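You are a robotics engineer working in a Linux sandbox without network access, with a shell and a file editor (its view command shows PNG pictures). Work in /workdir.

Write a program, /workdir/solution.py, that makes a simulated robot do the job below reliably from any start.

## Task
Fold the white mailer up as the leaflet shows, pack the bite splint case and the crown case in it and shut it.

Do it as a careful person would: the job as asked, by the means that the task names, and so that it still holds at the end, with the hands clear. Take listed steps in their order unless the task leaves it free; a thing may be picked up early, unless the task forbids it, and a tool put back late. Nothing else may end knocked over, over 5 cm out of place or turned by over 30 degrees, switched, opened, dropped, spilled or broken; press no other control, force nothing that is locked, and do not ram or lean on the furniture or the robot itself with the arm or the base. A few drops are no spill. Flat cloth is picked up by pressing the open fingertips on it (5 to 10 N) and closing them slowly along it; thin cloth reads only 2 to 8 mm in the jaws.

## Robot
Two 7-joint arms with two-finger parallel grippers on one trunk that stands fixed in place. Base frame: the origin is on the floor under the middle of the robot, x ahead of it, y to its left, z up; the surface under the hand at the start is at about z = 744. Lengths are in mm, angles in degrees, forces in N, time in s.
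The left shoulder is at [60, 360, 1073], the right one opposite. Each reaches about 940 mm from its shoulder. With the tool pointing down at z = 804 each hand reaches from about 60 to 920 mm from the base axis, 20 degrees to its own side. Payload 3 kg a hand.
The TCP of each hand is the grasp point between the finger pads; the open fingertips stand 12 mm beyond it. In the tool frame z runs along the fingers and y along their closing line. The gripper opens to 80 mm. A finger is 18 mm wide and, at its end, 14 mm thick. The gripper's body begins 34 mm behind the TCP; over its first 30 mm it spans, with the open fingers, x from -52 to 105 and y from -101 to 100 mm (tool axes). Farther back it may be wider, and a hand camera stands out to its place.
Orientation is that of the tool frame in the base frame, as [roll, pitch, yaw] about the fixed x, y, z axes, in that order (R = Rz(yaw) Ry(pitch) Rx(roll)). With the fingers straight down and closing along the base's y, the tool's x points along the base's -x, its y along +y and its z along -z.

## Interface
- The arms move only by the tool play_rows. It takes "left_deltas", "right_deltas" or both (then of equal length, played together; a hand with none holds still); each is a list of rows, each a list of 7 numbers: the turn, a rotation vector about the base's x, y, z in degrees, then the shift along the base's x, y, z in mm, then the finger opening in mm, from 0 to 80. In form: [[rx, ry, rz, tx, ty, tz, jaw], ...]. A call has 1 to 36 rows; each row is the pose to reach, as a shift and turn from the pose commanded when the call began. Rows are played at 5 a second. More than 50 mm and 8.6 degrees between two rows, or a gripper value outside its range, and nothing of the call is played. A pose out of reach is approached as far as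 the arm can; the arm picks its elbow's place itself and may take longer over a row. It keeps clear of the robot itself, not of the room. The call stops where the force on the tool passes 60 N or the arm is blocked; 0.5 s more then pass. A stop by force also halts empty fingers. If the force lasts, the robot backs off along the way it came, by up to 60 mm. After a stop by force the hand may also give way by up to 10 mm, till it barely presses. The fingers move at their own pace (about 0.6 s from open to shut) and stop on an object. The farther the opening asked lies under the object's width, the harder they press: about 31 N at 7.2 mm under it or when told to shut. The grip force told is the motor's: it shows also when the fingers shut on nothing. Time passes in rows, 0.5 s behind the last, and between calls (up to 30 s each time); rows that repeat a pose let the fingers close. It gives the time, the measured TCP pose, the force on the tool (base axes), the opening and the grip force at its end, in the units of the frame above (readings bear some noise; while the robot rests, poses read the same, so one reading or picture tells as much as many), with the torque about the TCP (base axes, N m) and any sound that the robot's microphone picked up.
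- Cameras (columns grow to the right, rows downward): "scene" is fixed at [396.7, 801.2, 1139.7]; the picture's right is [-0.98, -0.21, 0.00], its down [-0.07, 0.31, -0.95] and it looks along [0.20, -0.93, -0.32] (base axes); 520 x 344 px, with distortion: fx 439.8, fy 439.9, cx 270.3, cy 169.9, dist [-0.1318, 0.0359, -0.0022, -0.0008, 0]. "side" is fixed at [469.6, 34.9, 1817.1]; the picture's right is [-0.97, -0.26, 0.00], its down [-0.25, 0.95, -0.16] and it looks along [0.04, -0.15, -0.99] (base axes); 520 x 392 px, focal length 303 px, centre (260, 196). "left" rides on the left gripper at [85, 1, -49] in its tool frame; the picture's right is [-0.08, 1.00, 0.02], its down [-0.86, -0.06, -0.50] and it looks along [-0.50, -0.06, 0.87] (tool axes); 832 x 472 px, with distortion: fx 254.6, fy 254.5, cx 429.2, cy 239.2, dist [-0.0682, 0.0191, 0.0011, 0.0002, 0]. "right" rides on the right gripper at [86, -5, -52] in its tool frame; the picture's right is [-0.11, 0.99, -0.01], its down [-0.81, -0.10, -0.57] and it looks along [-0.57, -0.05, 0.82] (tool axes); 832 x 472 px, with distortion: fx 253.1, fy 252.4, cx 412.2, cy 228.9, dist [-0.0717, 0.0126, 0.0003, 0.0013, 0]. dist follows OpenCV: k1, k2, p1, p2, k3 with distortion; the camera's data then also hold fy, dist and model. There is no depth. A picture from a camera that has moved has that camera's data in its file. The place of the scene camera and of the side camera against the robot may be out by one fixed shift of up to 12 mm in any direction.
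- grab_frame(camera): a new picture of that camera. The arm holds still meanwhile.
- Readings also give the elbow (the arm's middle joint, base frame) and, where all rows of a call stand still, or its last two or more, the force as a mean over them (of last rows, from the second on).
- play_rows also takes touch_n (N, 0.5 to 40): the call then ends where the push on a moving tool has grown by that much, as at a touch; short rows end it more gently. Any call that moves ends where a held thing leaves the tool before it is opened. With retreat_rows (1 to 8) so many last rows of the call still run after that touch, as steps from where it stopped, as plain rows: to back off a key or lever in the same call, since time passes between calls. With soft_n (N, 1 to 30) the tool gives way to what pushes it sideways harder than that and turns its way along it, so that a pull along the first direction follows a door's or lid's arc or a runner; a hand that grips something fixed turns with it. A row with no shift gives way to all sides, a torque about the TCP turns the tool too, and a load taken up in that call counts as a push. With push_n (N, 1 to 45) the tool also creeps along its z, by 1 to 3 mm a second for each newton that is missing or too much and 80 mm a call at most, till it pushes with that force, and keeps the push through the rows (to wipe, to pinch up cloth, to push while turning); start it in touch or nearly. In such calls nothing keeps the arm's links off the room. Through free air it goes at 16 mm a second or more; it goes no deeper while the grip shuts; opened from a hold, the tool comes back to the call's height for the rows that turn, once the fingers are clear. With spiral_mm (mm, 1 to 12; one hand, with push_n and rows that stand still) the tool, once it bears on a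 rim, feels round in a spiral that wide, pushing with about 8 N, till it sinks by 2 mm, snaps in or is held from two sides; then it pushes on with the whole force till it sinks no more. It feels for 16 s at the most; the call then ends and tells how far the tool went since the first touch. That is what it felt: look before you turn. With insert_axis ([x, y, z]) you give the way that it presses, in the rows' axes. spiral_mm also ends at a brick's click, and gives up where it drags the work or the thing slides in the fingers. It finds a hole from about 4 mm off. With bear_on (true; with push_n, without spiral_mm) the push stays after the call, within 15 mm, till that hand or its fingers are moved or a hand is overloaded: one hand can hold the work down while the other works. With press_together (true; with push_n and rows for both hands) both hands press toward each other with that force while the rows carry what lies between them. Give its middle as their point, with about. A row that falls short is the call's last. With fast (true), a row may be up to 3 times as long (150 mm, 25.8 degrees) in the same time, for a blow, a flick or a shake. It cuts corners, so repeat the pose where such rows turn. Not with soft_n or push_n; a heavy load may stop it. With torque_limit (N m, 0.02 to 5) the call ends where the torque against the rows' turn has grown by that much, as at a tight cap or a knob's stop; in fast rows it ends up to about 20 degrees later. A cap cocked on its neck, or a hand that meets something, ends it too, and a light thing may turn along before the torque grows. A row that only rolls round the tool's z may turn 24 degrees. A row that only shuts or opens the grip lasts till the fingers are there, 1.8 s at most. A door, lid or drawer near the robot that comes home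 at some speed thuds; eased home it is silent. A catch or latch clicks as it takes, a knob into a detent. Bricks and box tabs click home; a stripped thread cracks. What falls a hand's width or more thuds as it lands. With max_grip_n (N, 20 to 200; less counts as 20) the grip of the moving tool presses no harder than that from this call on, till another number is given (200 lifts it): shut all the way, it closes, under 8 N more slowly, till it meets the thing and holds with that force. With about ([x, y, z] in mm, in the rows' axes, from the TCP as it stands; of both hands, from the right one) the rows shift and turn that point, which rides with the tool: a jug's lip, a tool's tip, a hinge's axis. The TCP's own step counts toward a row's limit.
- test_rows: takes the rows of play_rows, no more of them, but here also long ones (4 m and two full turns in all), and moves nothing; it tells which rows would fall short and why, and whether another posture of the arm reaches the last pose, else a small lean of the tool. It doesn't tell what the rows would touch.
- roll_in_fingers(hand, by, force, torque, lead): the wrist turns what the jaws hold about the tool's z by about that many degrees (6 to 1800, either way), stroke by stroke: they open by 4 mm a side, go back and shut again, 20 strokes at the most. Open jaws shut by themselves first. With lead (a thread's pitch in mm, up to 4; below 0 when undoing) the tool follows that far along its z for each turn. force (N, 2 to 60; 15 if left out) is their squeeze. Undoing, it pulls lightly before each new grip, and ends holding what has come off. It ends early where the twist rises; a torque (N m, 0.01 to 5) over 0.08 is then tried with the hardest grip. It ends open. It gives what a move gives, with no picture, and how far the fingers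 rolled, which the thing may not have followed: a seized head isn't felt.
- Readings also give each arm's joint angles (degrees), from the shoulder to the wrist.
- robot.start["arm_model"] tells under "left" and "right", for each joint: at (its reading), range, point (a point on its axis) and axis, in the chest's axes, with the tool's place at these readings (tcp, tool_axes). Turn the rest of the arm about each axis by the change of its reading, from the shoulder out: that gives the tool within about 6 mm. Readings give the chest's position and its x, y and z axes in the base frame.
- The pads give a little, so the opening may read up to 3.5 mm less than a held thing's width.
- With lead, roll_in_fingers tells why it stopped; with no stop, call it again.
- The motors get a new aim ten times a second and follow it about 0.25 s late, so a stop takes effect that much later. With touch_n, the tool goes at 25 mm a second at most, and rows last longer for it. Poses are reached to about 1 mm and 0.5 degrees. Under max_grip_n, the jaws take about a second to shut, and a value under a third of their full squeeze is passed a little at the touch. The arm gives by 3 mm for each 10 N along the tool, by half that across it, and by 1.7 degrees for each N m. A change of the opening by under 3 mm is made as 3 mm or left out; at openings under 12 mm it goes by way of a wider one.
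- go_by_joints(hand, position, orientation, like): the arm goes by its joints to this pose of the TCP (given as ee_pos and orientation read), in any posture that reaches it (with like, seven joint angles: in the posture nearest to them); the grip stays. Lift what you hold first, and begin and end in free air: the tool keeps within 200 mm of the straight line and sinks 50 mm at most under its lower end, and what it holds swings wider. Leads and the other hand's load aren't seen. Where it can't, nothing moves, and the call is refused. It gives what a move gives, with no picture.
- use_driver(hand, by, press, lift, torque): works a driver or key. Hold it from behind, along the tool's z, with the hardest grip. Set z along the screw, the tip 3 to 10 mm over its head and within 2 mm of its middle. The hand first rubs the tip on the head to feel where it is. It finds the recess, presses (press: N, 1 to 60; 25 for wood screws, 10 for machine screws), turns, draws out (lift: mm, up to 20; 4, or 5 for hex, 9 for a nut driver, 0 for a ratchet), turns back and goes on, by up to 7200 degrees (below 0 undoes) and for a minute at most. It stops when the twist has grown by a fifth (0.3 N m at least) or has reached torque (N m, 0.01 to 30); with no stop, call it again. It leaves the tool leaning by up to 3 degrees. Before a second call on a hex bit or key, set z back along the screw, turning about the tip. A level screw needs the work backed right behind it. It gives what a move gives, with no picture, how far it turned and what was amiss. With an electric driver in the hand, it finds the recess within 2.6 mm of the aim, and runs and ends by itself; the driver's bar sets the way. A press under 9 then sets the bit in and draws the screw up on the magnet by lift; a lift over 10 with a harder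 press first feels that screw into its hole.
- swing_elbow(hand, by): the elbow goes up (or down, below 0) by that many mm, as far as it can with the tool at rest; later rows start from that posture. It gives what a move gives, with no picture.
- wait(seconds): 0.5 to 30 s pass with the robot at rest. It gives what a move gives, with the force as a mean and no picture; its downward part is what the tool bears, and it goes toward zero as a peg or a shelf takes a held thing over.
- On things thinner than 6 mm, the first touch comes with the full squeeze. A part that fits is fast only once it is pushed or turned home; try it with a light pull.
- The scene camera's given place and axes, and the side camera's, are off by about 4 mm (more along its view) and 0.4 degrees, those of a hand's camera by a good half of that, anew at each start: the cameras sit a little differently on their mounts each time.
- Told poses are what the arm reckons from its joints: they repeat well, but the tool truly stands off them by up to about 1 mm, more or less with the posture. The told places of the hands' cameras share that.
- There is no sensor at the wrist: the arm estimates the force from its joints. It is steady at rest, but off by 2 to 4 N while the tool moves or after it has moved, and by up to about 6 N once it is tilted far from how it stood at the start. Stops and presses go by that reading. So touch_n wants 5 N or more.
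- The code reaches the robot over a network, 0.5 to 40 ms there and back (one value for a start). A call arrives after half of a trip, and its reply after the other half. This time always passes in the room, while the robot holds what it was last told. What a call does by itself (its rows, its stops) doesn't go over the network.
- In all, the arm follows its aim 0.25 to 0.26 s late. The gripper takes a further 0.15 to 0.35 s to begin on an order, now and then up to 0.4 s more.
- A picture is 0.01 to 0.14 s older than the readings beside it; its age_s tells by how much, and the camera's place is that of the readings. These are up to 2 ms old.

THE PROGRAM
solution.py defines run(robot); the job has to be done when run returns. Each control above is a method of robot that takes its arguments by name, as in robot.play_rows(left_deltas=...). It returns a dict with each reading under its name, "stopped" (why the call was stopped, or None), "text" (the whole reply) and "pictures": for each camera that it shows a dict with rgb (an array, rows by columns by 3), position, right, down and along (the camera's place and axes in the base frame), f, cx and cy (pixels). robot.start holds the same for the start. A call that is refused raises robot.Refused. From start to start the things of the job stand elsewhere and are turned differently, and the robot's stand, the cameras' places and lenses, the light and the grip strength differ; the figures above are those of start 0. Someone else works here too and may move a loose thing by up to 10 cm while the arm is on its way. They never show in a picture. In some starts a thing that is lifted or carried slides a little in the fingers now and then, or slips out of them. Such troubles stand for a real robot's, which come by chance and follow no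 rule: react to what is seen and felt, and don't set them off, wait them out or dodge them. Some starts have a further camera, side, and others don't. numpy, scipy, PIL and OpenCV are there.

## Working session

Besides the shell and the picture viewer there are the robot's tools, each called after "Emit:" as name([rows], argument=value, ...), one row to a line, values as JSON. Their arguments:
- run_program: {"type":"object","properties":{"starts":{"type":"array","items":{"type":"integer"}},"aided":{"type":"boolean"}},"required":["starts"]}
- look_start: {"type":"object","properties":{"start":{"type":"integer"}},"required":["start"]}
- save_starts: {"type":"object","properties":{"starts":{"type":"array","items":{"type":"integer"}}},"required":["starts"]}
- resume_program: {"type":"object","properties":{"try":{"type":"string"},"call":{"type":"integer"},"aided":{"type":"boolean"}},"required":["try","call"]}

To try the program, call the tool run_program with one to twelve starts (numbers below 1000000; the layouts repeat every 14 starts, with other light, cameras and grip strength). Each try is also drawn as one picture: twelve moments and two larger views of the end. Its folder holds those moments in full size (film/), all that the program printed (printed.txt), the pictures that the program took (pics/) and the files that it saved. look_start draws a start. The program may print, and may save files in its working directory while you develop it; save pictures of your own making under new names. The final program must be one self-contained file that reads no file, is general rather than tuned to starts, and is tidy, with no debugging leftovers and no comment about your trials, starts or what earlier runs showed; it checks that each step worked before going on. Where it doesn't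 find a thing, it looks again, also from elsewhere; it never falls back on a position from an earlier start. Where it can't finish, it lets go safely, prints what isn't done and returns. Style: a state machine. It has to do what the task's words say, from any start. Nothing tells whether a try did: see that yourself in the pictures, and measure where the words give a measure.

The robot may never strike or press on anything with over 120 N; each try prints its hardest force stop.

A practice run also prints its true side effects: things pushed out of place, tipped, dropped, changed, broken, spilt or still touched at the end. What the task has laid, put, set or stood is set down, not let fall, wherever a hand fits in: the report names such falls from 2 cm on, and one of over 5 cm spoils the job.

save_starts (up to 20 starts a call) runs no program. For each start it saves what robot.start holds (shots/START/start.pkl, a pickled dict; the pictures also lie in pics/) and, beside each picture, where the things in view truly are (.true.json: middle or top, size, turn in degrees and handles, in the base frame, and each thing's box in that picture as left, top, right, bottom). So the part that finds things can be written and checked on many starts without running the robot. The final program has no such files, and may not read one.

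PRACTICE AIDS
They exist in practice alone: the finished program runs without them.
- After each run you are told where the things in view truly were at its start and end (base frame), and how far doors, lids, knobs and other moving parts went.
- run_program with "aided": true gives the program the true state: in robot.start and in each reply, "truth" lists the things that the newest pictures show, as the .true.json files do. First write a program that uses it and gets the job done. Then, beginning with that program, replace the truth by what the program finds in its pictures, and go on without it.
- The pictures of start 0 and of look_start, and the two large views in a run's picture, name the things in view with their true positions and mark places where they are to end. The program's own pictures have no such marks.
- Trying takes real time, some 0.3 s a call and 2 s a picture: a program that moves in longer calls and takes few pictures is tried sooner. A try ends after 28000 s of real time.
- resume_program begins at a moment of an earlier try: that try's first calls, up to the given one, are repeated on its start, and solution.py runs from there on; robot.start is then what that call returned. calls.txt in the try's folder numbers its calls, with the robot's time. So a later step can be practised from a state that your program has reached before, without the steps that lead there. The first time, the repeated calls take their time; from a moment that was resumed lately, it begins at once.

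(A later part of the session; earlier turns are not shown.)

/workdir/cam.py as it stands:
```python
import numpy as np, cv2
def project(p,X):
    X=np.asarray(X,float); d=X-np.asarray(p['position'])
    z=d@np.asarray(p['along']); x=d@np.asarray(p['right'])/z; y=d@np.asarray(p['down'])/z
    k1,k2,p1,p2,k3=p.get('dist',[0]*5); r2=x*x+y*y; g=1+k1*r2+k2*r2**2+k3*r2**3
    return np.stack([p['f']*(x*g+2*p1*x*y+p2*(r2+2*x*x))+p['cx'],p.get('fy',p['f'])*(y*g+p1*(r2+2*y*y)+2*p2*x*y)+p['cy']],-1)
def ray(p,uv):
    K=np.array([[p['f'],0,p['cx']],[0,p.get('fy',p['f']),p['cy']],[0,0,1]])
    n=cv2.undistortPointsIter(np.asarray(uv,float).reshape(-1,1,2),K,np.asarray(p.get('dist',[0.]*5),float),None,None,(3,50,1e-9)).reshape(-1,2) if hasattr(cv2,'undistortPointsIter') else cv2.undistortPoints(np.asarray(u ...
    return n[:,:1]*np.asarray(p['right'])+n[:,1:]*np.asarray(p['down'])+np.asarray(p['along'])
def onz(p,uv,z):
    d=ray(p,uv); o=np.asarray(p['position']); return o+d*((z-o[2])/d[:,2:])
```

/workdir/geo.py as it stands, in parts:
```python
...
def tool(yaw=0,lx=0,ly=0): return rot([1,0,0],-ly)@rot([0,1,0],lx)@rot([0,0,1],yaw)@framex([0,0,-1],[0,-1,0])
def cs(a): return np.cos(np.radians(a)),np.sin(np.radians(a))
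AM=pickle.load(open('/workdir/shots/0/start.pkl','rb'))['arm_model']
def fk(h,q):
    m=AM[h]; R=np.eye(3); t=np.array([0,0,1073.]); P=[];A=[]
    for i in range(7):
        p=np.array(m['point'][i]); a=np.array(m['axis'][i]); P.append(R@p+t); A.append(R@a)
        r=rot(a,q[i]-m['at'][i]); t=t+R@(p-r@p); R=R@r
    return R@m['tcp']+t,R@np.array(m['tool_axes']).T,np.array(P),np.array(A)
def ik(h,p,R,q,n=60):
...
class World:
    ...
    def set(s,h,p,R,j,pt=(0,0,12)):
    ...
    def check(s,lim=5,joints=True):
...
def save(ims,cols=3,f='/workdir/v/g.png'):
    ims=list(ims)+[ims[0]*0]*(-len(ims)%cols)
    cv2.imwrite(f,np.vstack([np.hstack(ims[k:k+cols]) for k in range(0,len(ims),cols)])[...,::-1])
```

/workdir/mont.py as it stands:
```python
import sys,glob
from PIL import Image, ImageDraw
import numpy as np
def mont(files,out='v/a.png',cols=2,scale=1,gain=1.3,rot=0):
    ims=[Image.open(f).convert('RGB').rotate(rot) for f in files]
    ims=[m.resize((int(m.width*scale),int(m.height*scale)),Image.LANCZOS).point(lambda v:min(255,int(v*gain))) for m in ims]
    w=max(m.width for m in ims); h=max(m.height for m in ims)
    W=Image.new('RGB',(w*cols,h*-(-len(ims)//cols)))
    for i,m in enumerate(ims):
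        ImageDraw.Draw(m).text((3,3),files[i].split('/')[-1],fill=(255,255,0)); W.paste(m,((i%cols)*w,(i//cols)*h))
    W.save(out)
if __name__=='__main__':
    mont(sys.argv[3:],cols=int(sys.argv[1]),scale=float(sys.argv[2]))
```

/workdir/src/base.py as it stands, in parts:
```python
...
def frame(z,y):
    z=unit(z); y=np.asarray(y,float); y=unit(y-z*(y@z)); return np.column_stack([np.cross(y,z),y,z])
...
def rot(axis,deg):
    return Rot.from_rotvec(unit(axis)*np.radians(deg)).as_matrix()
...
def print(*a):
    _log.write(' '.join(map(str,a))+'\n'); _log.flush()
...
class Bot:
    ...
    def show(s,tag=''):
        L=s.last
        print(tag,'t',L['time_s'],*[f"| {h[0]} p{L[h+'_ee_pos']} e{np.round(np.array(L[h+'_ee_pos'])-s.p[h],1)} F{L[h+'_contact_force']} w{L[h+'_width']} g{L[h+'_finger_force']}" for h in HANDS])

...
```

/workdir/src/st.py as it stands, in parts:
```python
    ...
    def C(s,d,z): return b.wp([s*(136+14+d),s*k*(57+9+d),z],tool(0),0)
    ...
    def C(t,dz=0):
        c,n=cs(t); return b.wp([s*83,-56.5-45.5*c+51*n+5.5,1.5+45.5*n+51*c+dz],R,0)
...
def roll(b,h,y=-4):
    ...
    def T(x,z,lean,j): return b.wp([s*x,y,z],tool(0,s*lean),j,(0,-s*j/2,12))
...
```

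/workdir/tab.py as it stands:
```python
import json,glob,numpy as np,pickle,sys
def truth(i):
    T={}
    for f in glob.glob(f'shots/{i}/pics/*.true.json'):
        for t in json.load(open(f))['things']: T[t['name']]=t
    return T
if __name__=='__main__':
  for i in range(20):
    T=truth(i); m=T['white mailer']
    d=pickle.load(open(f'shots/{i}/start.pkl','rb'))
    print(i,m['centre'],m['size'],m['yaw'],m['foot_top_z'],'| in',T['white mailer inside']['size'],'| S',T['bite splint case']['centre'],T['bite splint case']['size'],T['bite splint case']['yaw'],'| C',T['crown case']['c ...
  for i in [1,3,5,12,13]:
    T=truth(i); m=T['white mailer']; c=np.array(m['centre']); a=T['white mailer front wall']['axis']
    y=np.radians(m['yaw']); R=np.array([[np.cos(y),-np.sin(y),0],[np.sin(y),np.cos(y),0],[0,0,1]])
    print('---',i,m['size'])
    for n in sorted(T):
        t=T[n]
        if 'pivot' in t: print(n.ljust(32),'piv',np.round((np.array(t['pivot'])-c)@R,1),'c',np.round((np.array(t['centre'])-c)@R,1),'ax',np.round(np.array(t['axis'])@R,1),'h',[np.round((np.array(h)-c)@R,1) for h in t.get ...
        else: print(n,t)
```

```bash
cd /workdir && cat > t.py <<'E'
import pickle,numpy as np,cv2,geo
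from tab import truth
from cam import *
ims=[]
for i in range(40):
    d=pickle.load(open(f'shots/{i}/start.pkl','rb')); T=truth(i)
    for n in ('bite splint case','crown case'):
        best=None
        if n not in T: ims.append(np.zeros((130,130,3),'u1')); continue
        for h in('left','right'):
            p=d['pictures'][h]; c=np.array(T[n]['centre']); uv=project(p,c); dist=np.linalg.norm(c-p['position'])
            if 20<uv[0]<810 and 10<uv[1]<400 and (best is None or dist<best[0]): best=(dist,p,uv,(c-p['position'])@p['along'])
        if best is None: ims.append(np.zeros((130,130,3),'u1')); continue
        dist,p,uv,dep=best; r=int(p['f']*70/dep)
        ims.append(cv2.resize(cv2.getRectSubPix(np.asarray(p['rgb']),(2*r,2*r),tuple(map(float,uv))),(130,130),interpolation=cv2.INTER_CUBIC))
        cv2.putText(ims[-1],str(i),(2,12),0,.4,(255,255,0),1)
        if T[n]['tilt']: print(i,T[n])
geo.save(ims,12,'v/a.png')
print([ (i,len(pickle.load(open(f'shots/{i}/start.pkl','rb'))['pictures']),*[round(pickle.load(open(f'shots/{i}/start.pkl','rb'))['pictures'][h]['f']) for h in('left','right')]) for i in range(20,40)])
E
python3 t.py
```

```text
[(20, 4, 249, 353), (21, 4, 290, 271), (22, 4, 226, 262), (23, 4, 272, 279), (24, 4, 259, 229), (25, 4, 300, 243), (26, 4, 216, 245), (27, 4, 254, 214), (28, 4, 315, 240), (29, 4, 236, 251), (30, 4, 260, 313), (31, 4, 240, 285), (32, 4, 267, 330), (33, 4, 328, 247), (34, 4, 236, 225), (35, 4, 303, 274), (36, 4, 215, 309), (37, 4, 283, 269), (38, 4, 251, 325), (39, 4, 253, 274)]
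```

View /workdir/v/a.png

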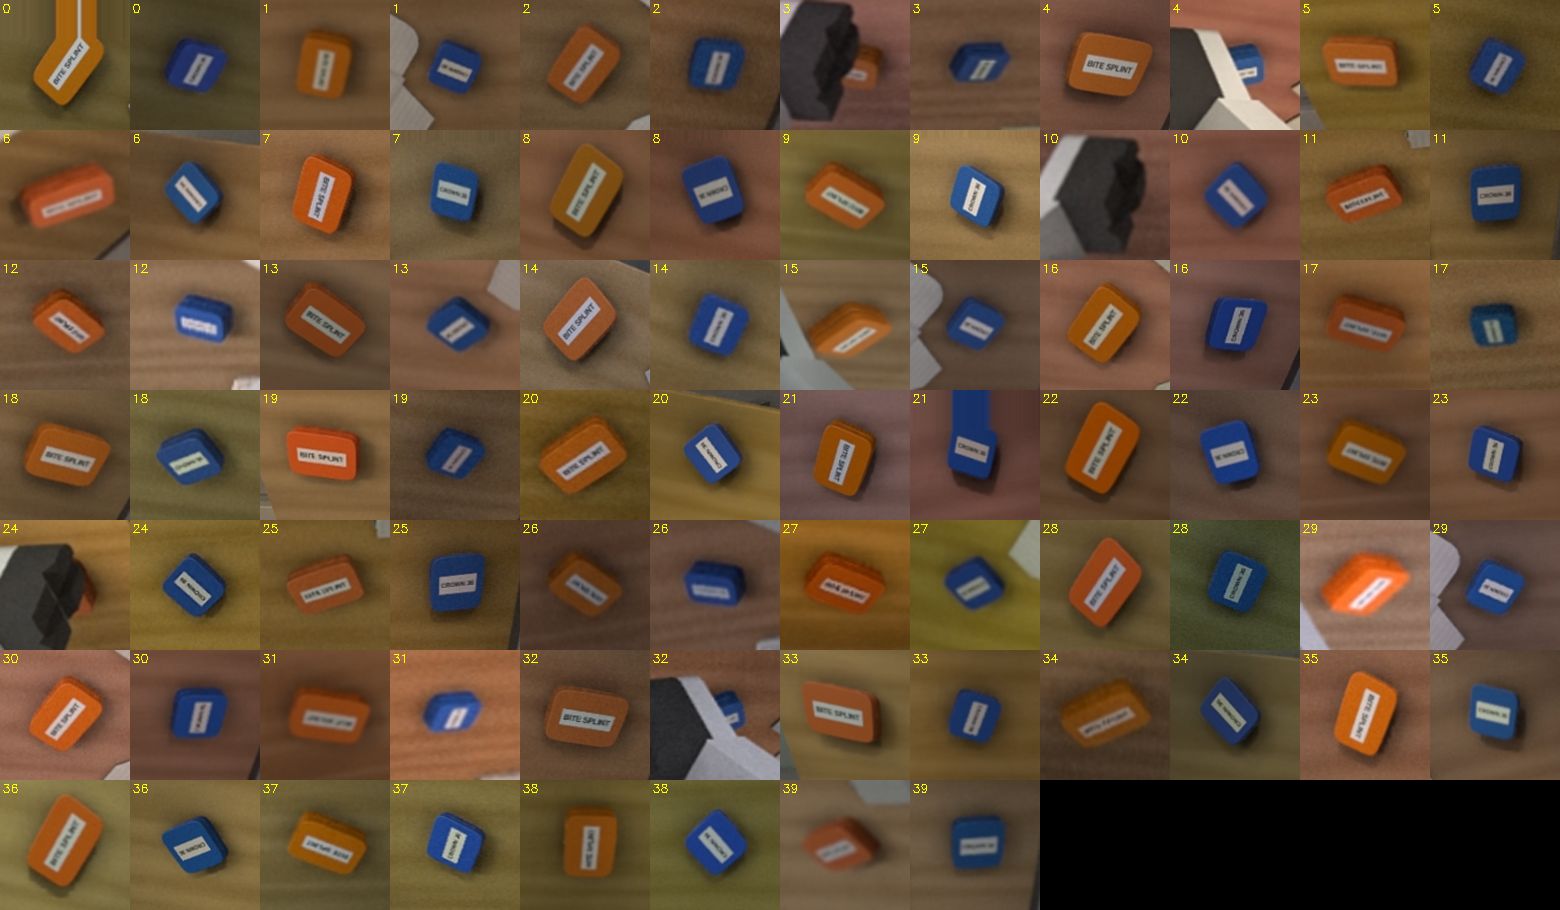

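```bash
cd /workdir && cat > t.py <<'E'
import pickle,numpy as np,cv2,geo
from tab import truth
from cam import *
np.set_printoptions(precision=2,suppress=True,linewidth=200)
def chroma(rgb):
    L=np.log(cv2.GaussianBlur(np.asarray(rgb,'f4'),(0,0),1)+6); return np.dstack([L[...,0]-L[...,1],L[...,0]-L[...,2],L.mean(-1)])
def samp(p,C,X):
    uv=project(p,X); ok=(uv[:,0]>3)&(uv[:,0]<828)&(uv[:,1]>3)&(uv[:,1]<p['cy']+.3*p['f'])&((X-p['position'])@p['along']>50)
    if ok.sum()<10: return np.full(3,np.nan),np.full(3,np.nan)
    v=C[uv[ok,1].astype(int),uv[ok,0].astype(int)]; m=np.median(v,0); return m,1.48*np.median(abs(v-m),0)
rs=np.random.RandomState(0); A=[]
for i in range(40):
    d=pickle.load(open(f'shots/{i}/start.pkl','rb')); T=truth(i); m=T['white mailer']; B=geo.rot([0,0,1],m['yaw'])
    for h in('left','right'):
        p=d['pictures'][h]; C=chroma(p['rgb'])
        card,cs_=samp(p,C,m['centre']+np.c_[rs.uniform(-70,70,500),rs.uniform(-110,270,500),np.zeros(500)]@B.T)
        X=np.c_[rs.uniform(-380,380,3000),rs.uniform(-380,380,3000),np.zeros(3000)]; X=X[~(((abs(X[:,0])<145)&(X[:,1]>-130)&(X[:,1]<295))|((abs(X[:,0])<230)&(abs(X[:,1])<65)))]@B.T+m['centre']; X=X[(X[:,0]>520)&(X[:,0]<880)]
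        wood,ws=samp(p,C,X); o=[]
        for n in('bite splint case','crown case'):
            if n not in T: o.append(np.full(3,np.nan)); continue
            t=T[n]; X=np.c_[rs.uniform(-.45,.45,300)*t['size'][0],rs.uniform(-.45,.45,300)*t['size'][1],np.full(300,t['size'][2]/2)]@geo.rot([0,0,1],t['yaw']).T+t['centre']; o.append(samp(p,C,X)[0])
        A.append(np.r_[card,cs_,wood-card,ws,o[0]-wood,o[1]-card])
A=np.array(A)
for k,n in enumerate(['card','card sd','wood-card','wood sd','orange-wood','blue-card']):
    a=A[:,3*k:3*k+3]; print(n.ljust(12),*[np.nanpercentile(a,q,axis=0) for q in(0,5,50,95,100)])
E
python3 t.py; python3 mont.py 3 0.6 shots/{22,26,27,29,31,34}/pics/000_left.png shots/{26,29,31}/pics/000_right.png
```

```text
card         [-0.16 -0.14  4.61] [-0.04 -0.04  4.72] [0.03 0.11 4.92] [0.11 0.21 5.15] [0.19 0.26 5.35]
card sd      [0.   0.   0.01] [0.   0.   0.03] [0.   0.01 0.04] [0.01 0.01 0.07] [0.01 0.01 0.08]
wood-card    [ 0.12  0.34 -0.81] [ 0.13  0.39 -0.69] [ 0.2   0.54 -0.49] [ 0.32  0.85 -0.33] [ 0.36  1.   -0.21]
wood sd      [0.01 0.02 0.06] [0.01 0.03 0.07] [0.02 0.05 0.13] [0.03 0.09 0.22] [0.03 0.11 0.25]
orange-wood  [-0.1  -0.55 -0.52] [ 0.11  0.28 -0.45] [ 0.33  0.71 -0.18] [0.52 1.58 0.15] [0.58 2.01 0.21]
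blue-card    [-0.78 -1.38 -1.13] [-0.61 -1.24 -0.91] [-0.4  -0.93 -0.69] [-0.06 -0.27 -0.36] [-0.04 -0.11 -0.05]
```

View /workdir/v/a.png

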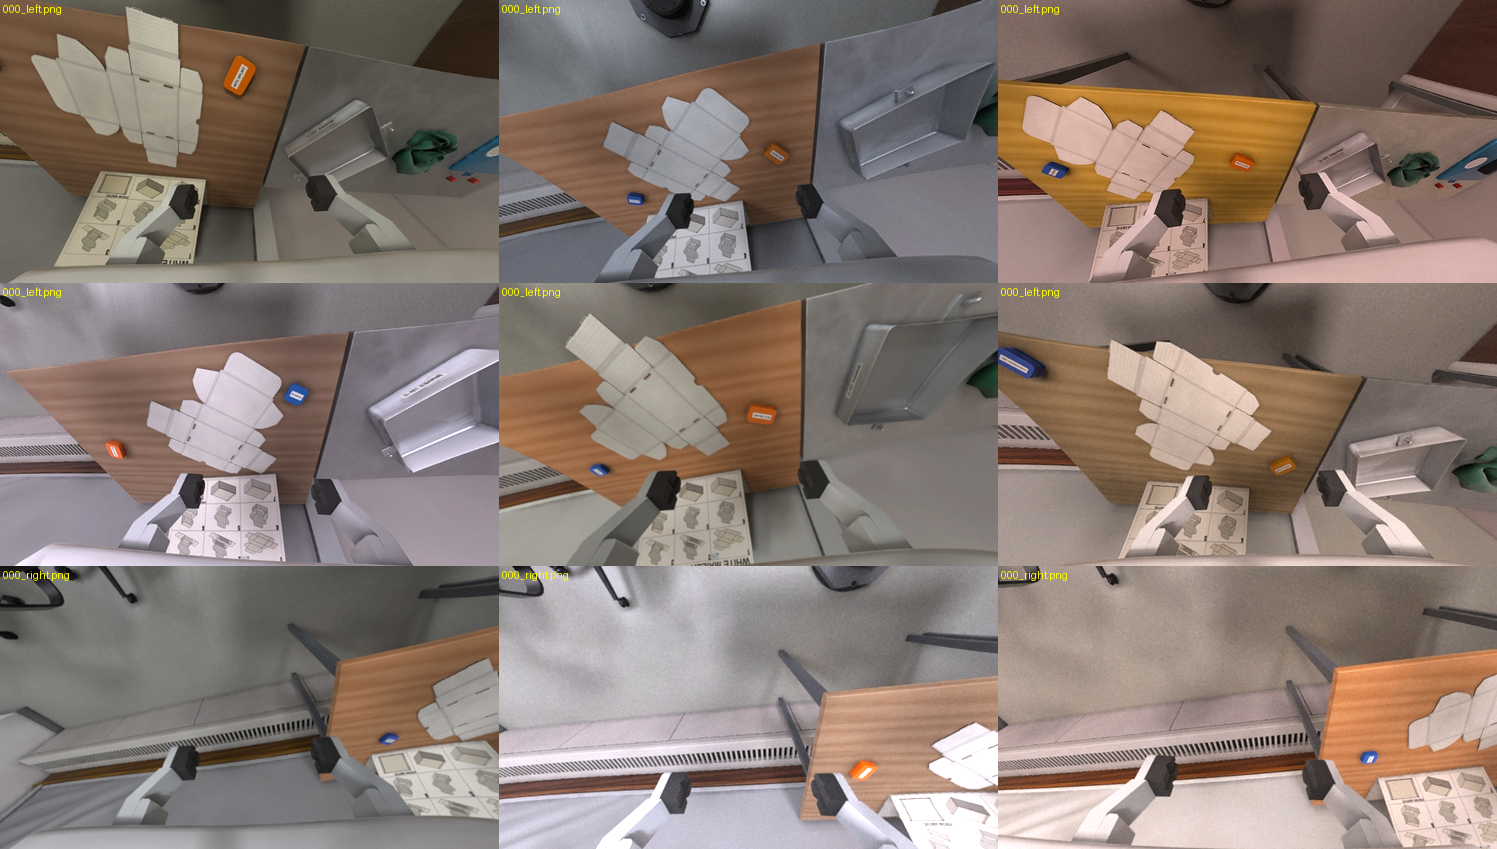

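```bash
cd /workdir && cat > t.py <<'E'
from geo import *
for z in (735,760,850):
  for r in range(800,900,10):
    q,e=ik('left',np.array([60+r*.92,360-r*.392,z+12]),rot([0,0,1],-90)@tool(0),AM['left']['at'],150)
    if e>1: print(z,'reach <',r,q); break
def fl(th,be,l,off=0):
    c,n=cs(th); c2,n2=cs(th-be); return 57.5-109.8*c-l*c2+off*n2,64.3+109.8*n+l*n2+off*c2
for y0 in(-120,0,120):
  for h,g,s in(('right','left',1),('left','right',-1)):
    print('--',y0,h)
    def W(): return World((550,y0,740),-90)
    def rep(n,w): print('  ',n,w.check(-50))
    w=W(); w.set(h,[s*85,97,42],tool(0,0,42),0,(0,0,3)); rep('crank',w)
    w.set(h,[s*85,15,42],tool(0,0,-10),0,(0,0,3)); w.set(g,[-s*83,0,63],tool(-s*45,-s*12),0); rep('hold+crank',w)
    w.set(h,[s*36,-4,82],tool(0,s*25),70,(0,s*35,12)); w.set(h,[s*86,-4,20],tool(0),0); rep('lock',w)
    w=W(); w.set(g,[-s*85,-36,36],tool(0,0,-15),0); R=tool(s*90,s*72); w.set(h,[s*50,50,122],R,15); rep('wing',w)
    w=W(); R=tool(-s*90,-s*16); w.set(g,[-s*91,-33,66],R,80,(0,np.sign(R[1,1])*47,12)); R=tool(s*90,s*15,-11)
    for th,be in((45,102),(23,110),(5,110)):
        w.set(h,[s*35,*fl(th,be,37,1.5)],R,63,(9,-np.sign(R[1,1])*31,12)); rep('shut',w)
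E
python3 t.py | sed -E 's/[lr]\[[^]]*\];? ?//g' | paste -sd' ' | sed 's/-- /\n/g'
```

```text
735 reach < 800 [23.1 89.9  0.  17.6 -0.  72.5 23.1] 760 reach < 810 [23.1 85.8 -0.  21.2 -0.  72.9 23.1] 850 reach < 810 [23.1 71.6  0.  34.2 -0.1 74.1 23.1] 
-120 right    crank     hold+crank     lock     wing     shut     shut     shut  
-120 left    crank left UNREACHED 44;     hold+crank ARMS 40    lock     wing     shut     shut     shut  
0 right    crank     hold+crank     lock     wing     shut     shut     shut  
0 left    crank     hold+crank     lock     wing     shut     shut     shut  
120 right    crank right UNREACHED 42;     hold+crank     lock     wing     shut     shut     shut  
120 left    crank     hold+crank     lock     wing     shut     shut     shut 
```

```bash
cd /workdir && cat > t.py <<'E'
from geo import *
print(np.array(AM['left']['point']),AM['left']['tcp'])
from scipy.optimize import minimize
for lean in (0,10,15,20):
 for z in (742,762,850):
  def f(x): 
    p,R,_,_=fk('left',[0,x[0],0,x[1],0,x[2],0]); return -(p[0]-60)+.05*(p[2]-z)**2+5*(np.degrees(np.arctan2(R[0,2],-R[2,2]))-lean)**2
  r=minimize(f,[60,40,70]); print(lean,z,r.x,fk('left',[0,r.x[0],0,r.x[1],0,r.x[2],0])[0]-[60,360,0])
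from tab import truth
for i in range(14):
    T=truth(i); print(i,[[round(np.hypot(T[n]['centre'][0]-60,T[n]['centre'][1]-y)) for y in(360,-360)] for n in('bite splint case','crown case','white mailer')])
E
python3 t.py
```

```text
[[ 60.  360.    0. ]
 [ 60.  360.    0. ]
 [ 44.3 367.1 315.5]
 [116.4 327.2 320. ]
 [439.2 149.2 184.6]
 [439.2 149.2 184.6]
 [516.3 106.8  77.6]] [516.3, 106.8, -22.4]
0 742 [85.2 26.8 67.7] [797.9  -0.1 743.7]
0 762 [83.6 26.8 69.3] [801.1  -0.1 763.4]
0 850 [76.7 26.8 76.2] [808.4  -0.1 850.2]
10 742 [86.7 26.8 56.3] [828.9  -0.1 744. ]
10 762 [85.1 26.8 57.9] [832.6  -0.1 763.7]
10 850 [78.1 26.8 64.8] [842.1  -0.1 850.5]
15 742 [87.6 26.8 50.4] [842.4  -0.1 744.2]
15 762 [86.  26.8 52. ] [846.4  -0.1 763.9]
15 850 [79.  26.8 58.9] [857.3  -0.1 850.6]
20 742 [88.6 26.8 44.4] [854.3  -0.1 744.4]
20 762 [87.  26.8 46. ] [858.6  -0.1 764.1]
20 850 [80.  26.8 52.9] [871.2  -0.1 850.8]
0 [[798, 381], [593, 851], [755, 642]]
1 [[905, 758], [513, 948], [705, 892]]
2 [[899, 540], [584, 874], [704, 589]]
3 [[586, 1057], [873, 825], [526, 822]]
4 [[560, 844], [963, 612], [688, 572]]
5 [[878, 506], [582, 910], [637, 686]]
6 [[775, 900], [889, 371], [674, 560]]
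7 [[826, 560], [411, 782], [622, 758]]
8 [[560, 706], [927, 423], [753, 632]]
9 [[660, 945], [876, 534], [622, 729]]
10 [[583, 1030], [789, 658], [575, 752]]
11 [[852, 744], [440, 893], [598, 742]]
12 [[613, 1031], [878, 837], [681, 831]]
13 [[705, 766], [1065, 607], [869, 615]]
```

```bash
mkdir -p /workdir/old && cd /workdir && cp src/*.py old/ && mkdir -p p && cat > p/a_head.py <<'E'
"""Fold the white mailer, pack the bite splint case and the crown case in it, and shut it.

A state machine (class Job) works through the leaflet's steps with both hands. The hand
cameras find the mailer and the cases anew before each step and check the step afterwards.
Card springs back, so a flap that has to stay up by itself is bent well past its place and
held there until the crease has set.

Units are mm, degrees, N and s. The mailer's frame has its origin on the table under the
middle of the floor panel, y toward the lid and z up.
"""
import cv2
import numpy as np
from scipy.optimize import least_squares
from scipy.spatial import ConvexHull
from scipy.spatial.transform import Rotation

HANDS = ("left", "right")
OTHER = {"left": "right", "right": "left"}
SIDE = {"left": -1, "right": 1}  # sign of the mailer's x on that hand's side
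CASES = ("bite splint case", "crown case")
X, Y, Z = np.eye(3)


class Trouble(Exception):
    """A step did not go as planned."""


# ---------------------------------------------------------------- geometry

def cos_sin(degrees):
    return np.cos(np.radians(degrees)), np.sin(np.radians(degrees))


def wrap(degrees, period=360):
    return (degrees + period / 2) % period - period / 2


def bearing(vector):
    return np.degrees(np.arctan2(vector[1], vector[0]))


def unit(vectors):
    return vectors / np.maximum(np.linalg.norm(vectors, axis=-1, keepdims=True), 1e-9)


def turn(axis, degrees):
    return Rotation.from_rotvec(np.multiply(axis, degrees), degrees=True).as_matrix()


def grid(xs, ys, z):
    """Points of a level grid, as an array of len(xs) by len(ys) by 3."""
    return np.stack(np.meshgrid(xs, ys, [float(z)], indexing="ij"), axis=-1)[:, :, 0]


def outside_by(points, outline):
    """How far each point lies outside the convex hull of outline, seen from above."""
    sides = ConvexHull(np.asarray(outline)[:, :2]).equations
    return (np.asarray(points)[..., :2] @ sides[:, :2].T + sides[:, 2]).max(axis=-1)


E
cat > p/b_model.py <<'E'
# ---------------------------------------------------------------- the mailer

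CARD = 3.0  # thickness; the creases lie in the card's middle plane


def cutting_pattern():
    """name: (parent panel, point on the crease, crease direction, corners when flat)."""
    def both_halves(half):
        return half + [(-x, y) for x, y in reversed(half)]

    panels = {
        "floor": (None, None, None, both_halves([(88.3, -56.5), (88.3, 56.5)])),
        "front wall": ("floor", (0, -56.5), -X, both_halves([(85, -119.3), (85, -56.5)])),
        "back wall": ("floor", (0, 56.5), X, both_halves([(85, 56.5), (85, 119.3)])),
        "lid": ("back wall", (0, 119.3), X, both_halves([(77, 119.3), (77, 229.1)])),
        "tuck flap": ("lid", (0, 229.1), X, both_halves([(72, 229.1), (72, 265), (66, 279), (52, 285)])),
    }
    ear = [(85, 59.5), (136, 59.5), (136, 102), (112, 116), (85, 118)]
    wing = [(77, 121.5), (95, 127), (114, 145), (130, 168), (130, 203), (77, 222)]
    for hand, s in SIDE.items():
        for name, parent, corners in (
                ("outer wall", "floor", [(88.3, -57), (151.3, -57), (151.3, 57), (88.3, 57)]),
                ("wall top", f"{hand} outer wall", [(151.3, -53), (158.2, -53), (158.2, 53), (151.3, 53)]),
                ("inner wall", f"{hand} wall top", [(158.2, -53), (218.5, -50.5), (218.5, 50.5), (158.2, 53)]),
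                ("front ear", "front wall", [(x, -y) for x, y in reversed(ear)]),
                ("back ear", "back wall", ear),
                ("wing", "lid", wing)):
            panels[f"{hand} {name}"] = (parent, (s * corners[0][0], 0), -s * Y,
                                        [(s * x, y) for x, y in corners][::s])
    return panels


PANELS = cutting_pattern()


class Mailer:
    """Where the mailer is believed to be, and how far each crease is bent."""

    def __init__(self, origin, yaw, angles=()):
        self.origin, self.yaw, self.angles = np.array(origin, float), yaw, dict(angles)

    @property
    def axes(self):
        return turn(Z, self.yaw)

    def to_base(self, points):
        return self.origin + np.asarray(points, float) @ self.axes.T

    def from_base(self, points):
        return (points - self.origin) @ self.axes

    def bent(self, panel, angle):
        return Mailer(self.origin, self.yaw, {**self.angles, panel: angle})

    def folded(self, panel, flat_points, z=CARD / 2):
        """Carry points of the flat pattern along with their panel; gives the mailer's frame."""
        points = np.column_stack([flat_points, np.full(len(flat_points), z)])
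        while panel != "floor":
            parent, crease, direction, _ = PANELS[panel]
            pivot = np.array([*crease, CARD / 2])
            points = pivot + (points - pivot) @ turn(direction, self.angles.get(panel, 0)).T
            panel = parent
        return points

    def slabs(self):
        """The corners of both faces of every panel, in the base frame."""
        return [self.to_base(np.vstack([self.folded(panel, corners, z) for z in (0, CARD)]))
                for panel, (*_, corners) in PANELS.items()]

    def rims(self, panels, spacing, out=0.0, along=0.0, z=CARD / 2):
        """Points spaced along the panels' edges, moved out of the panel and along the edge."""
        points = []
        for panel in panels:
            corners, flat = np.array(PANELS[panel][3]), []
            for a, b in zip(corners, np.roll(corners, -1, axis=0)):
                count, way = round(np.linalg.norm(b - a) / spacing), unit(b - a)
                shift = along * way + out * np.array([way[1], -way[0]])
                flat += [a + (b - a) * (k + 0.5) / count + shift for k in range(count)]
            points.append(self.folded(panel, np.reshape(flat, (-1, 2)), z))
        return np.vstack(points)


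E
cat > p/c_vision.py <<'E'
# ---------------------------------------------------------------- seeing

LENS_SPREAD = np.array([2.5, 2.5, 2.5, 0.25, 0.25, 0.25, 0.5])  # shift, turn, edge blur in pixels


class View:
    """One picture of a hand camera. Colours are judged against the wood and greys in it."""

    def __init__(self, picture, hand, tool_pose, corrections):
        self.hand, self.corrections = hand, corrections
        self.place = np.array(picture["position"], float)
        self.axes = np.array([picture[k] for k in ("right", "down", "along")], float)
        self.focal = np.array([picture["f"], picture.get("fy", picture["f"])], float)
        self.centre = np.array([picture["cx"], picture["cy"]], float)
        self.distortion = np.array(picture.get("dist", np.zeros(5)), float)
        tcp, tool_axes = tool_pose
        self.finger_side = np.cross(tcp + tool_axes @ [11, 0, 15] - self.place, tool_axes[:, 1])

        red, green, blue = cv2.split(np.log(cv2.GaussianBlur(np.float32(picture["rgb"]), (0, 0), 0.7) + 6))
        warmth = red - blue
        grey, wood = np.percentile(warmth, [10, 90])
        wood = max(wood, grey + 0.5)
        for _ in range(4):
            warm = warmth > (grey + wood) / 2
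            if warm.any():
                grey, wood = np.median(warmth[~warm]), np.median(warmth[warm])
        self.warmth = (warmth - grey) / np.float32(wood - grey)  # 0 on card, 1 on wood
        self.wood = np.clip(self.warmth * 2.5 - 0.6, 0, 1)
        redness = red - green + 0.3 * warmth
        self.colours = {"bite splint case": redness - np.median(redness[warm]) > 0.22,
                        "crown case": warmth - grey < -0.3}

    def project(self, points, correction=None):
        correction = self.corrections[self.hand] if correction is None else correction
        seen = ((points - self.place) @ self.axes.T - correction[:3]) @ turn(correction[3:6], 1)
        x, y = (seen[..., k] / np.maximum(seen[..., 2], 1) for k in (0, 1))
        k1, k2, p1, p2, k3 = self.distortion
        r2 = np.minimum(x * x + y * y, 9)
        radial = 1 + r2 * (k1 + r2 * (k2 + r2 * k3)) + 2 * (p1 * y + p2 * x)
        return np.stack([x * radial + p2 * r2, y * radial + p1 * r2], axis=-1) * self.focal + self.centre

    def on_level(self, pixels, z):
        """The points at height z that these pixels show."""
        correction = self.corrections[self.hand]
        ideal = cv2.undistortPoints(((pixels - self.centre) / self.focal).reshape(-1, 1, 2),
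                                    np.eye(3), self.distortion).reshape(-1, 2)
        rays = np.column_stack([ideal, np.ones(len(ideal))]) @ turn(correction[3:6], -1) @ self.axes
        place = self.place + correction[:3] @ self.axes
        return place + rays * (z - place[2]) / np.minimum(rays[:, 2:], -0.05)

    @staticmethod
    def read(image, pixels):
        """The image's values at these pixels; nan outside it."""
        from scipy.ndimage import map_coordinates
        return map_coordinates(image, [pixels[..., 1], pixels[..., 0]], order=1, cval=np.nan)

    def wood_at(self, points):
        """1 where the table's wood shows at a point, 0 where it doesn't, nan where out of sight."""
        wood = self.read(self.wood, self.project(points))
        return np.where((points - self.place) @ self.finger_side > 0, np.nan, wood)


def outline_score(views, inner, outer):
    """Wood should show just outside the card's edges, and never inside them."""
    return sum(np.nansum(view.wood_at(outer) - 2 * view.wood_at(inner), axis=-1) for view in views)


def search(mailer, views, panels, shifts, turns, band):
    """The best of all poses that these shifts and turns give."""
    inner, outer = (mailer.rims(panels, 3 * band + 8, out) for out in (-band, band))
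    shifts, best = shifts.reshape(-1, 1, 3), (-np.inf, None)
    for angle in turns:
        trial = Mailer(mailer.origin, wrap(mailer.yaw + angle), mailer.angles)
        scores = outline_score(views, trial.to_base(inner) + shifts, trial.to_base(outer) + shifts)
        if scores.max() > best[0]:
            trial.origin += shifts[scores.argmax(), 0]
            best = scores.max(), trial
    return best[1]


def match_edges(mailer, view, panels, reach):
    """Pair points of the mailer's outline with the card-to-wood edges within reach of them.

    Gives the points, the edges' pixels, their outward directions and the pixels per mm.
    """
    def pixels(**shift):
        return view.project(mailer.to_base(mailer.rims(panels, 5, **shift)))

    middle = pixels()
    way = unit(pixels(along=1) - middle)
    out = np.column_stack([way[:, 1], -way[:, 0]])
    out *= np.sign(np.sum((pixels(out=1) - middle) * out, axis=1, keepdims=True))
    top_shows = np.sum((pixels(z=CARD) - middle) * out, axis=1, keepdims=True) > 0
    points = np.where(top_shows, mailer.rims(panels, 5, z=CARD), mailer.rims(panels, 5, z=0))
    sight = mailer.to_base(points) - view.place
    edge, scale = view.project(mailer.to_base(points)), view.focal[0] / np.maximum(sight @ view.axes[2], 1)

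    cover = np.zeros(view.wood.shape, np.float32)
    for slab in mailer.slabs():
        cv2.fillConvexPoly(cover, cv2.convexHull(np.int32(view.project(slab).clip(-1e4, 1e4).round())), 1)
    free = (view.read(cover, edge + out * (2 + 3 * scale[:, None])) < 0.1) & (sight @ view.finger_side < 0)

    steps = np.arange(-reach, reach + 0.1, 0.5) * scale[:, None]

    def profile(shift):
        return view.read(view.warmth, edge[:, None] + out[:, None] * (steps + shift)[..., None])

    card, wood = profile(-3), profile(3)
    level = profile(0) - (card + wood) / 2
    crossing = ((card < 0.3) & (card > -0.3) & (wood > 0.55))[:, :-1] & (level[:, :-1] <= 0) & (level[:, 1:] > 0)
    rows = np.flatnonzero(free & crossing.any(axis=1))
    k = np.where(crossing, np.abs(steps[:, :-1]), np.inf)[rows].argmin(axis=1)
    offset = steps[rows, k] + 0.5 * scale[rows] * level[rows, k] / (level[rows, k] - level[rows, k + 1])
    return points[rows], edge[rows] + out[rows] * offset[:, None], out[rows], scale[rows]


def refine(mailer, views, panels, height=False, lenses=False):
    """Fit the pose to the edges; if asked, also the table's height or the cameras' mounting errors.

    Gives the fitted mailer and the length of outline that agrees with it.
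    """
    corrections = views[0].corrections
    free = np.array([True, True, height, True] + [lenses] * 14)

    def unpack(values):
        state = np.concatenate([mailer.origin, [mailer.yaw], *(corrections[hand] for hand in HANDS)])
        state[free] += values
        return Mailer(state[:3], state[3], mailer.angles), dict(zip(HANDS, state[4:].reshape(2, 7)))

    def misses(values):
        trial, lens = unpack(values)
        gaps = [(np.sum((view.project(trial.to_base(points), lens[view.hand]) - edge) * out, axis=1)
                 + lens[view.hand][6]) / scale for view, (points, edge, out, scale) in zip(views, matches)]
        return np.concatenate([0.01 * values, *(lens[hand] / LENS_SPREAD for hand in HANDS), *gaps])

    for reach in (10, 6, 3, 3):
        matches = [match_edges(mailer, view, panels, reach) for view in views]
        fit = least_squares(misses, np.zeros(free.sum()), loss="soft_l1", f_scale=reach / 4, diff_step=1e-3)
        mailer, lens = unpack(fit.x)
        corrections.update(lens)
    return mailer, 5 * np.sum(np.abs(fit.fun[free.sum() + 14:]) < 1.5)


E
cat > vt.py <<'E'
import pickle,time,sys,glob
exec(''.join(open(f).read() for f in sorted(glob.glob('p/[a-c]_*.py'))))
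from tab import truth
np.set_printoptions(precision=1,suppress=True,linewidth=200)
def startviews(i):
    d=pickle.load(open(f'shots/{i}/start.pkl','rb')); cor={h:np.zeros(7) for h in HANDS}
    V=[View(d['pictures'][h],h,(np.array(d[h+'_ee_pos']),Rotation.from_euler('xyz',d[h+'_orientation'],degrees=True).as_matrix()),cor) for h in HANDS]
    for v in V: v.rgb=np.asarray(d['pictures'][v.hand]['rgb'])
    return V
E
cat > t.py <<'E'
from vt import *
acc=0; n=0; G=grid(np.arange(-235,235.1,1/3),np.arange(-135,300.1,1/3),3); acc2=0
for i in range(40):
    m=truth(i)['white mailer']
    for v in startviews(i):
        M=Mailer([*m['centre'][:2],m['foot_top_z'][0]],m['yaw']); t=time.time()
        F,L=refine(M,[v],PANELS,height=True,lenses=True)
        if i<6: print(i,F.origin-M.origin,round(F.yaw-M.yaw,1),L,round(time.time()-t,2),v.corrections[v.hand])
        if L<900: continue
        P=F.to_base(G); uv=v.project(P).astype('f4'); d=P-v.place
        w=(~np.isnan(v.wood_at(P)))*(unit(d)[...,2]**2)**4*(300/np.linalg.norm(d,axis=-1))**2
        g=cv2.remap(v.rgb.astype('f4').mean(-1),uv[...,0],uv[...,1],cv2.INTER_CUBIC); g/=np.median(g[500:900,100:1100][w[500:900,100:1100]>0])
        acc=acc+w*cv2.remap(v.warmth,uv[...,0],uv[...,1],cv2.INTER_CUBIC); acc2=acc2+w*g; n=n+w
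A=((acc+acc[::-1])/(n+n[::-1])); B=((acc2+acc2[::-1])/(n+n[::-1])); np.save('v/avg.npy',np.array([A,B]))
E
python3 t.py; cat > t2.py <<'E'
from vt import *
A,B=np.load('v/avg.npy'); A=A[705:].T[::-1]; B=B[705:].T[::-1]
im=np.dstack([np.clip((B-.5)*400,0,255)]*3).astype('u1').copy()
e=cv2.Canny((A>.5).astype('u1')*255,50,100)>0
for k,v in PANELS.items():
    q=np.array(v[3]); cv2.polylines(im,[np.c_[q[:,0]*3,(300-q[:,1])*3].round().astype('i4')],True,(0,200,0),1)
im[e]=(0,0,255); cv2.imwrite('v/a.png',im)
c=max(cv2.findContours((A<.5).astype('u1'),cv2.RETR_EXTERNAL,cv2.CHAIN_APPROX_NONE)[0],key=len); c=cv2.approxPolyDP(c,1.3,True)[:,0]
print([(round(x/3,1),round(300-y/3,1)) for x,y in c.tolist()])
E
python3 t2.py
```

```text
0 [-1.1 -0.6  2. ] -0.1 1275 0.16 [-0.  -0.   0.  -0.  -0.3 -0.1  0.4]
0 [ 0.3  1.5 -2.7] 0.2 1535 0.15 [-0.  -0.  -0.  -0.3 -0.  -0.   0.6]
1 [ 3.2 -1.9  6.7] -0.6 1185 0.15 [ 0.   0.  -0.  -0.5 -0.3 -0.1  0.1]
1 [ 2.8 -1.2  0.6] -0.5 1375 0.15 [ 0.  -0.   0.  -0.3  0.   0.   0.7]
2 [-2.2  2.4  4.1] -0.7 1335 0.16 [ 0.   0.  -0.  -0.   0.2  0.1  0.7]
2 [ 1.2 -2.3 -1.6] -0.2 1320 0.15 [-0.   0.   0.  -0.1 -0.1 -0.1  1. ]
3 [ 12.1 -21.5 -11.8] 0.7 240 0.15 [ 0.  -0.  -0.  -0.1  0.   0.   0.7]
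3 [-5.8 -3.9  8.2] -0.4 615 0.14 [ 0.  -0.   0.  -0.3 -0.  -0.  -0.2]
4 [-0.   3.7  2.2] -0.4 1030 0.14 [-0.   0.   0.  -0.1 -0.2 -0.1  0.1]
4 [ 0.7 -1.7  4.6] -0.6 315 0.13 [ 0.  -0.  -0.  -0.  -0.1 -0.1  0.4]
5 [2.  0.4 4.2] 0.3 1255 0.14 [ 0.  -0.  -0.  -0.2 -0.3 -0.2  0.5]
5 [-5.6  1.5  0.4] 0.4 935 0.14 [-0.  -0.  -0.  -0.   0.3  0.2  0.7]
[(0.0, 285.3), (0.0, -109.7), (5.0, -111.0), (8.3, -114.3), (10.0, -118.3), (11.3, -119.7), (15.3, -120.3), (82.7, -120.3), (89.0, -118.0), (112.0, -116.3), (133.3, -104.7), (137.0, -101.7), (137.7, -82.3), (137.3, -64.3), (135.0, -60.3), (135.7, -59.3), (150.7, -58.7), (154.0, -55.0), (212.7, -52.7), (217.7, -52.0), (219.0, -51.0), (219.7, -49.3), (219.7, -43.3), (222.3, -38.7), (222.0, -22.0), (219.3, -17.3), (219.3, 15.3), (219.7, 17.3), (222.0, 20.7), (222.3, 36.3), (221.3, 39.3), (219.7, 41.3), (219.3, 48.3), (217.7, 51.0), (212.7, 51.7), (156.7, 54.0), (154.0, 54.7), (152.0, 57.3), (150.3, 58.3), (138.0, 58.7), (135.7, 60.0), (137.7, 65.0), (137.3, 100.0), (136.7, 101.7), (132.3, 105.0), (113.0, 115.7), (108.7, 116.7), (89.3, 118.0), (87.3, 118.7), (85.0, 121.3), (86.3, 123.0), (95.0, 127.0), (104.0, 133.3), (115.3, 145.3), (121.0, 152.7), (129.0, 165.3), (130.7, 170.0), (130.3, 201.0), (129.7, 203.0), (126.3, 205.3), (80.7, 221.7), (78.3, 223.7), (77.0, 228.7), (74.0, 230.7), (72.3, 233.3), (72.3, 262.7), (70.7, 271.0), (66.3, 278.0), (59.7, 283.0), (50.7, 285.3)]
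```

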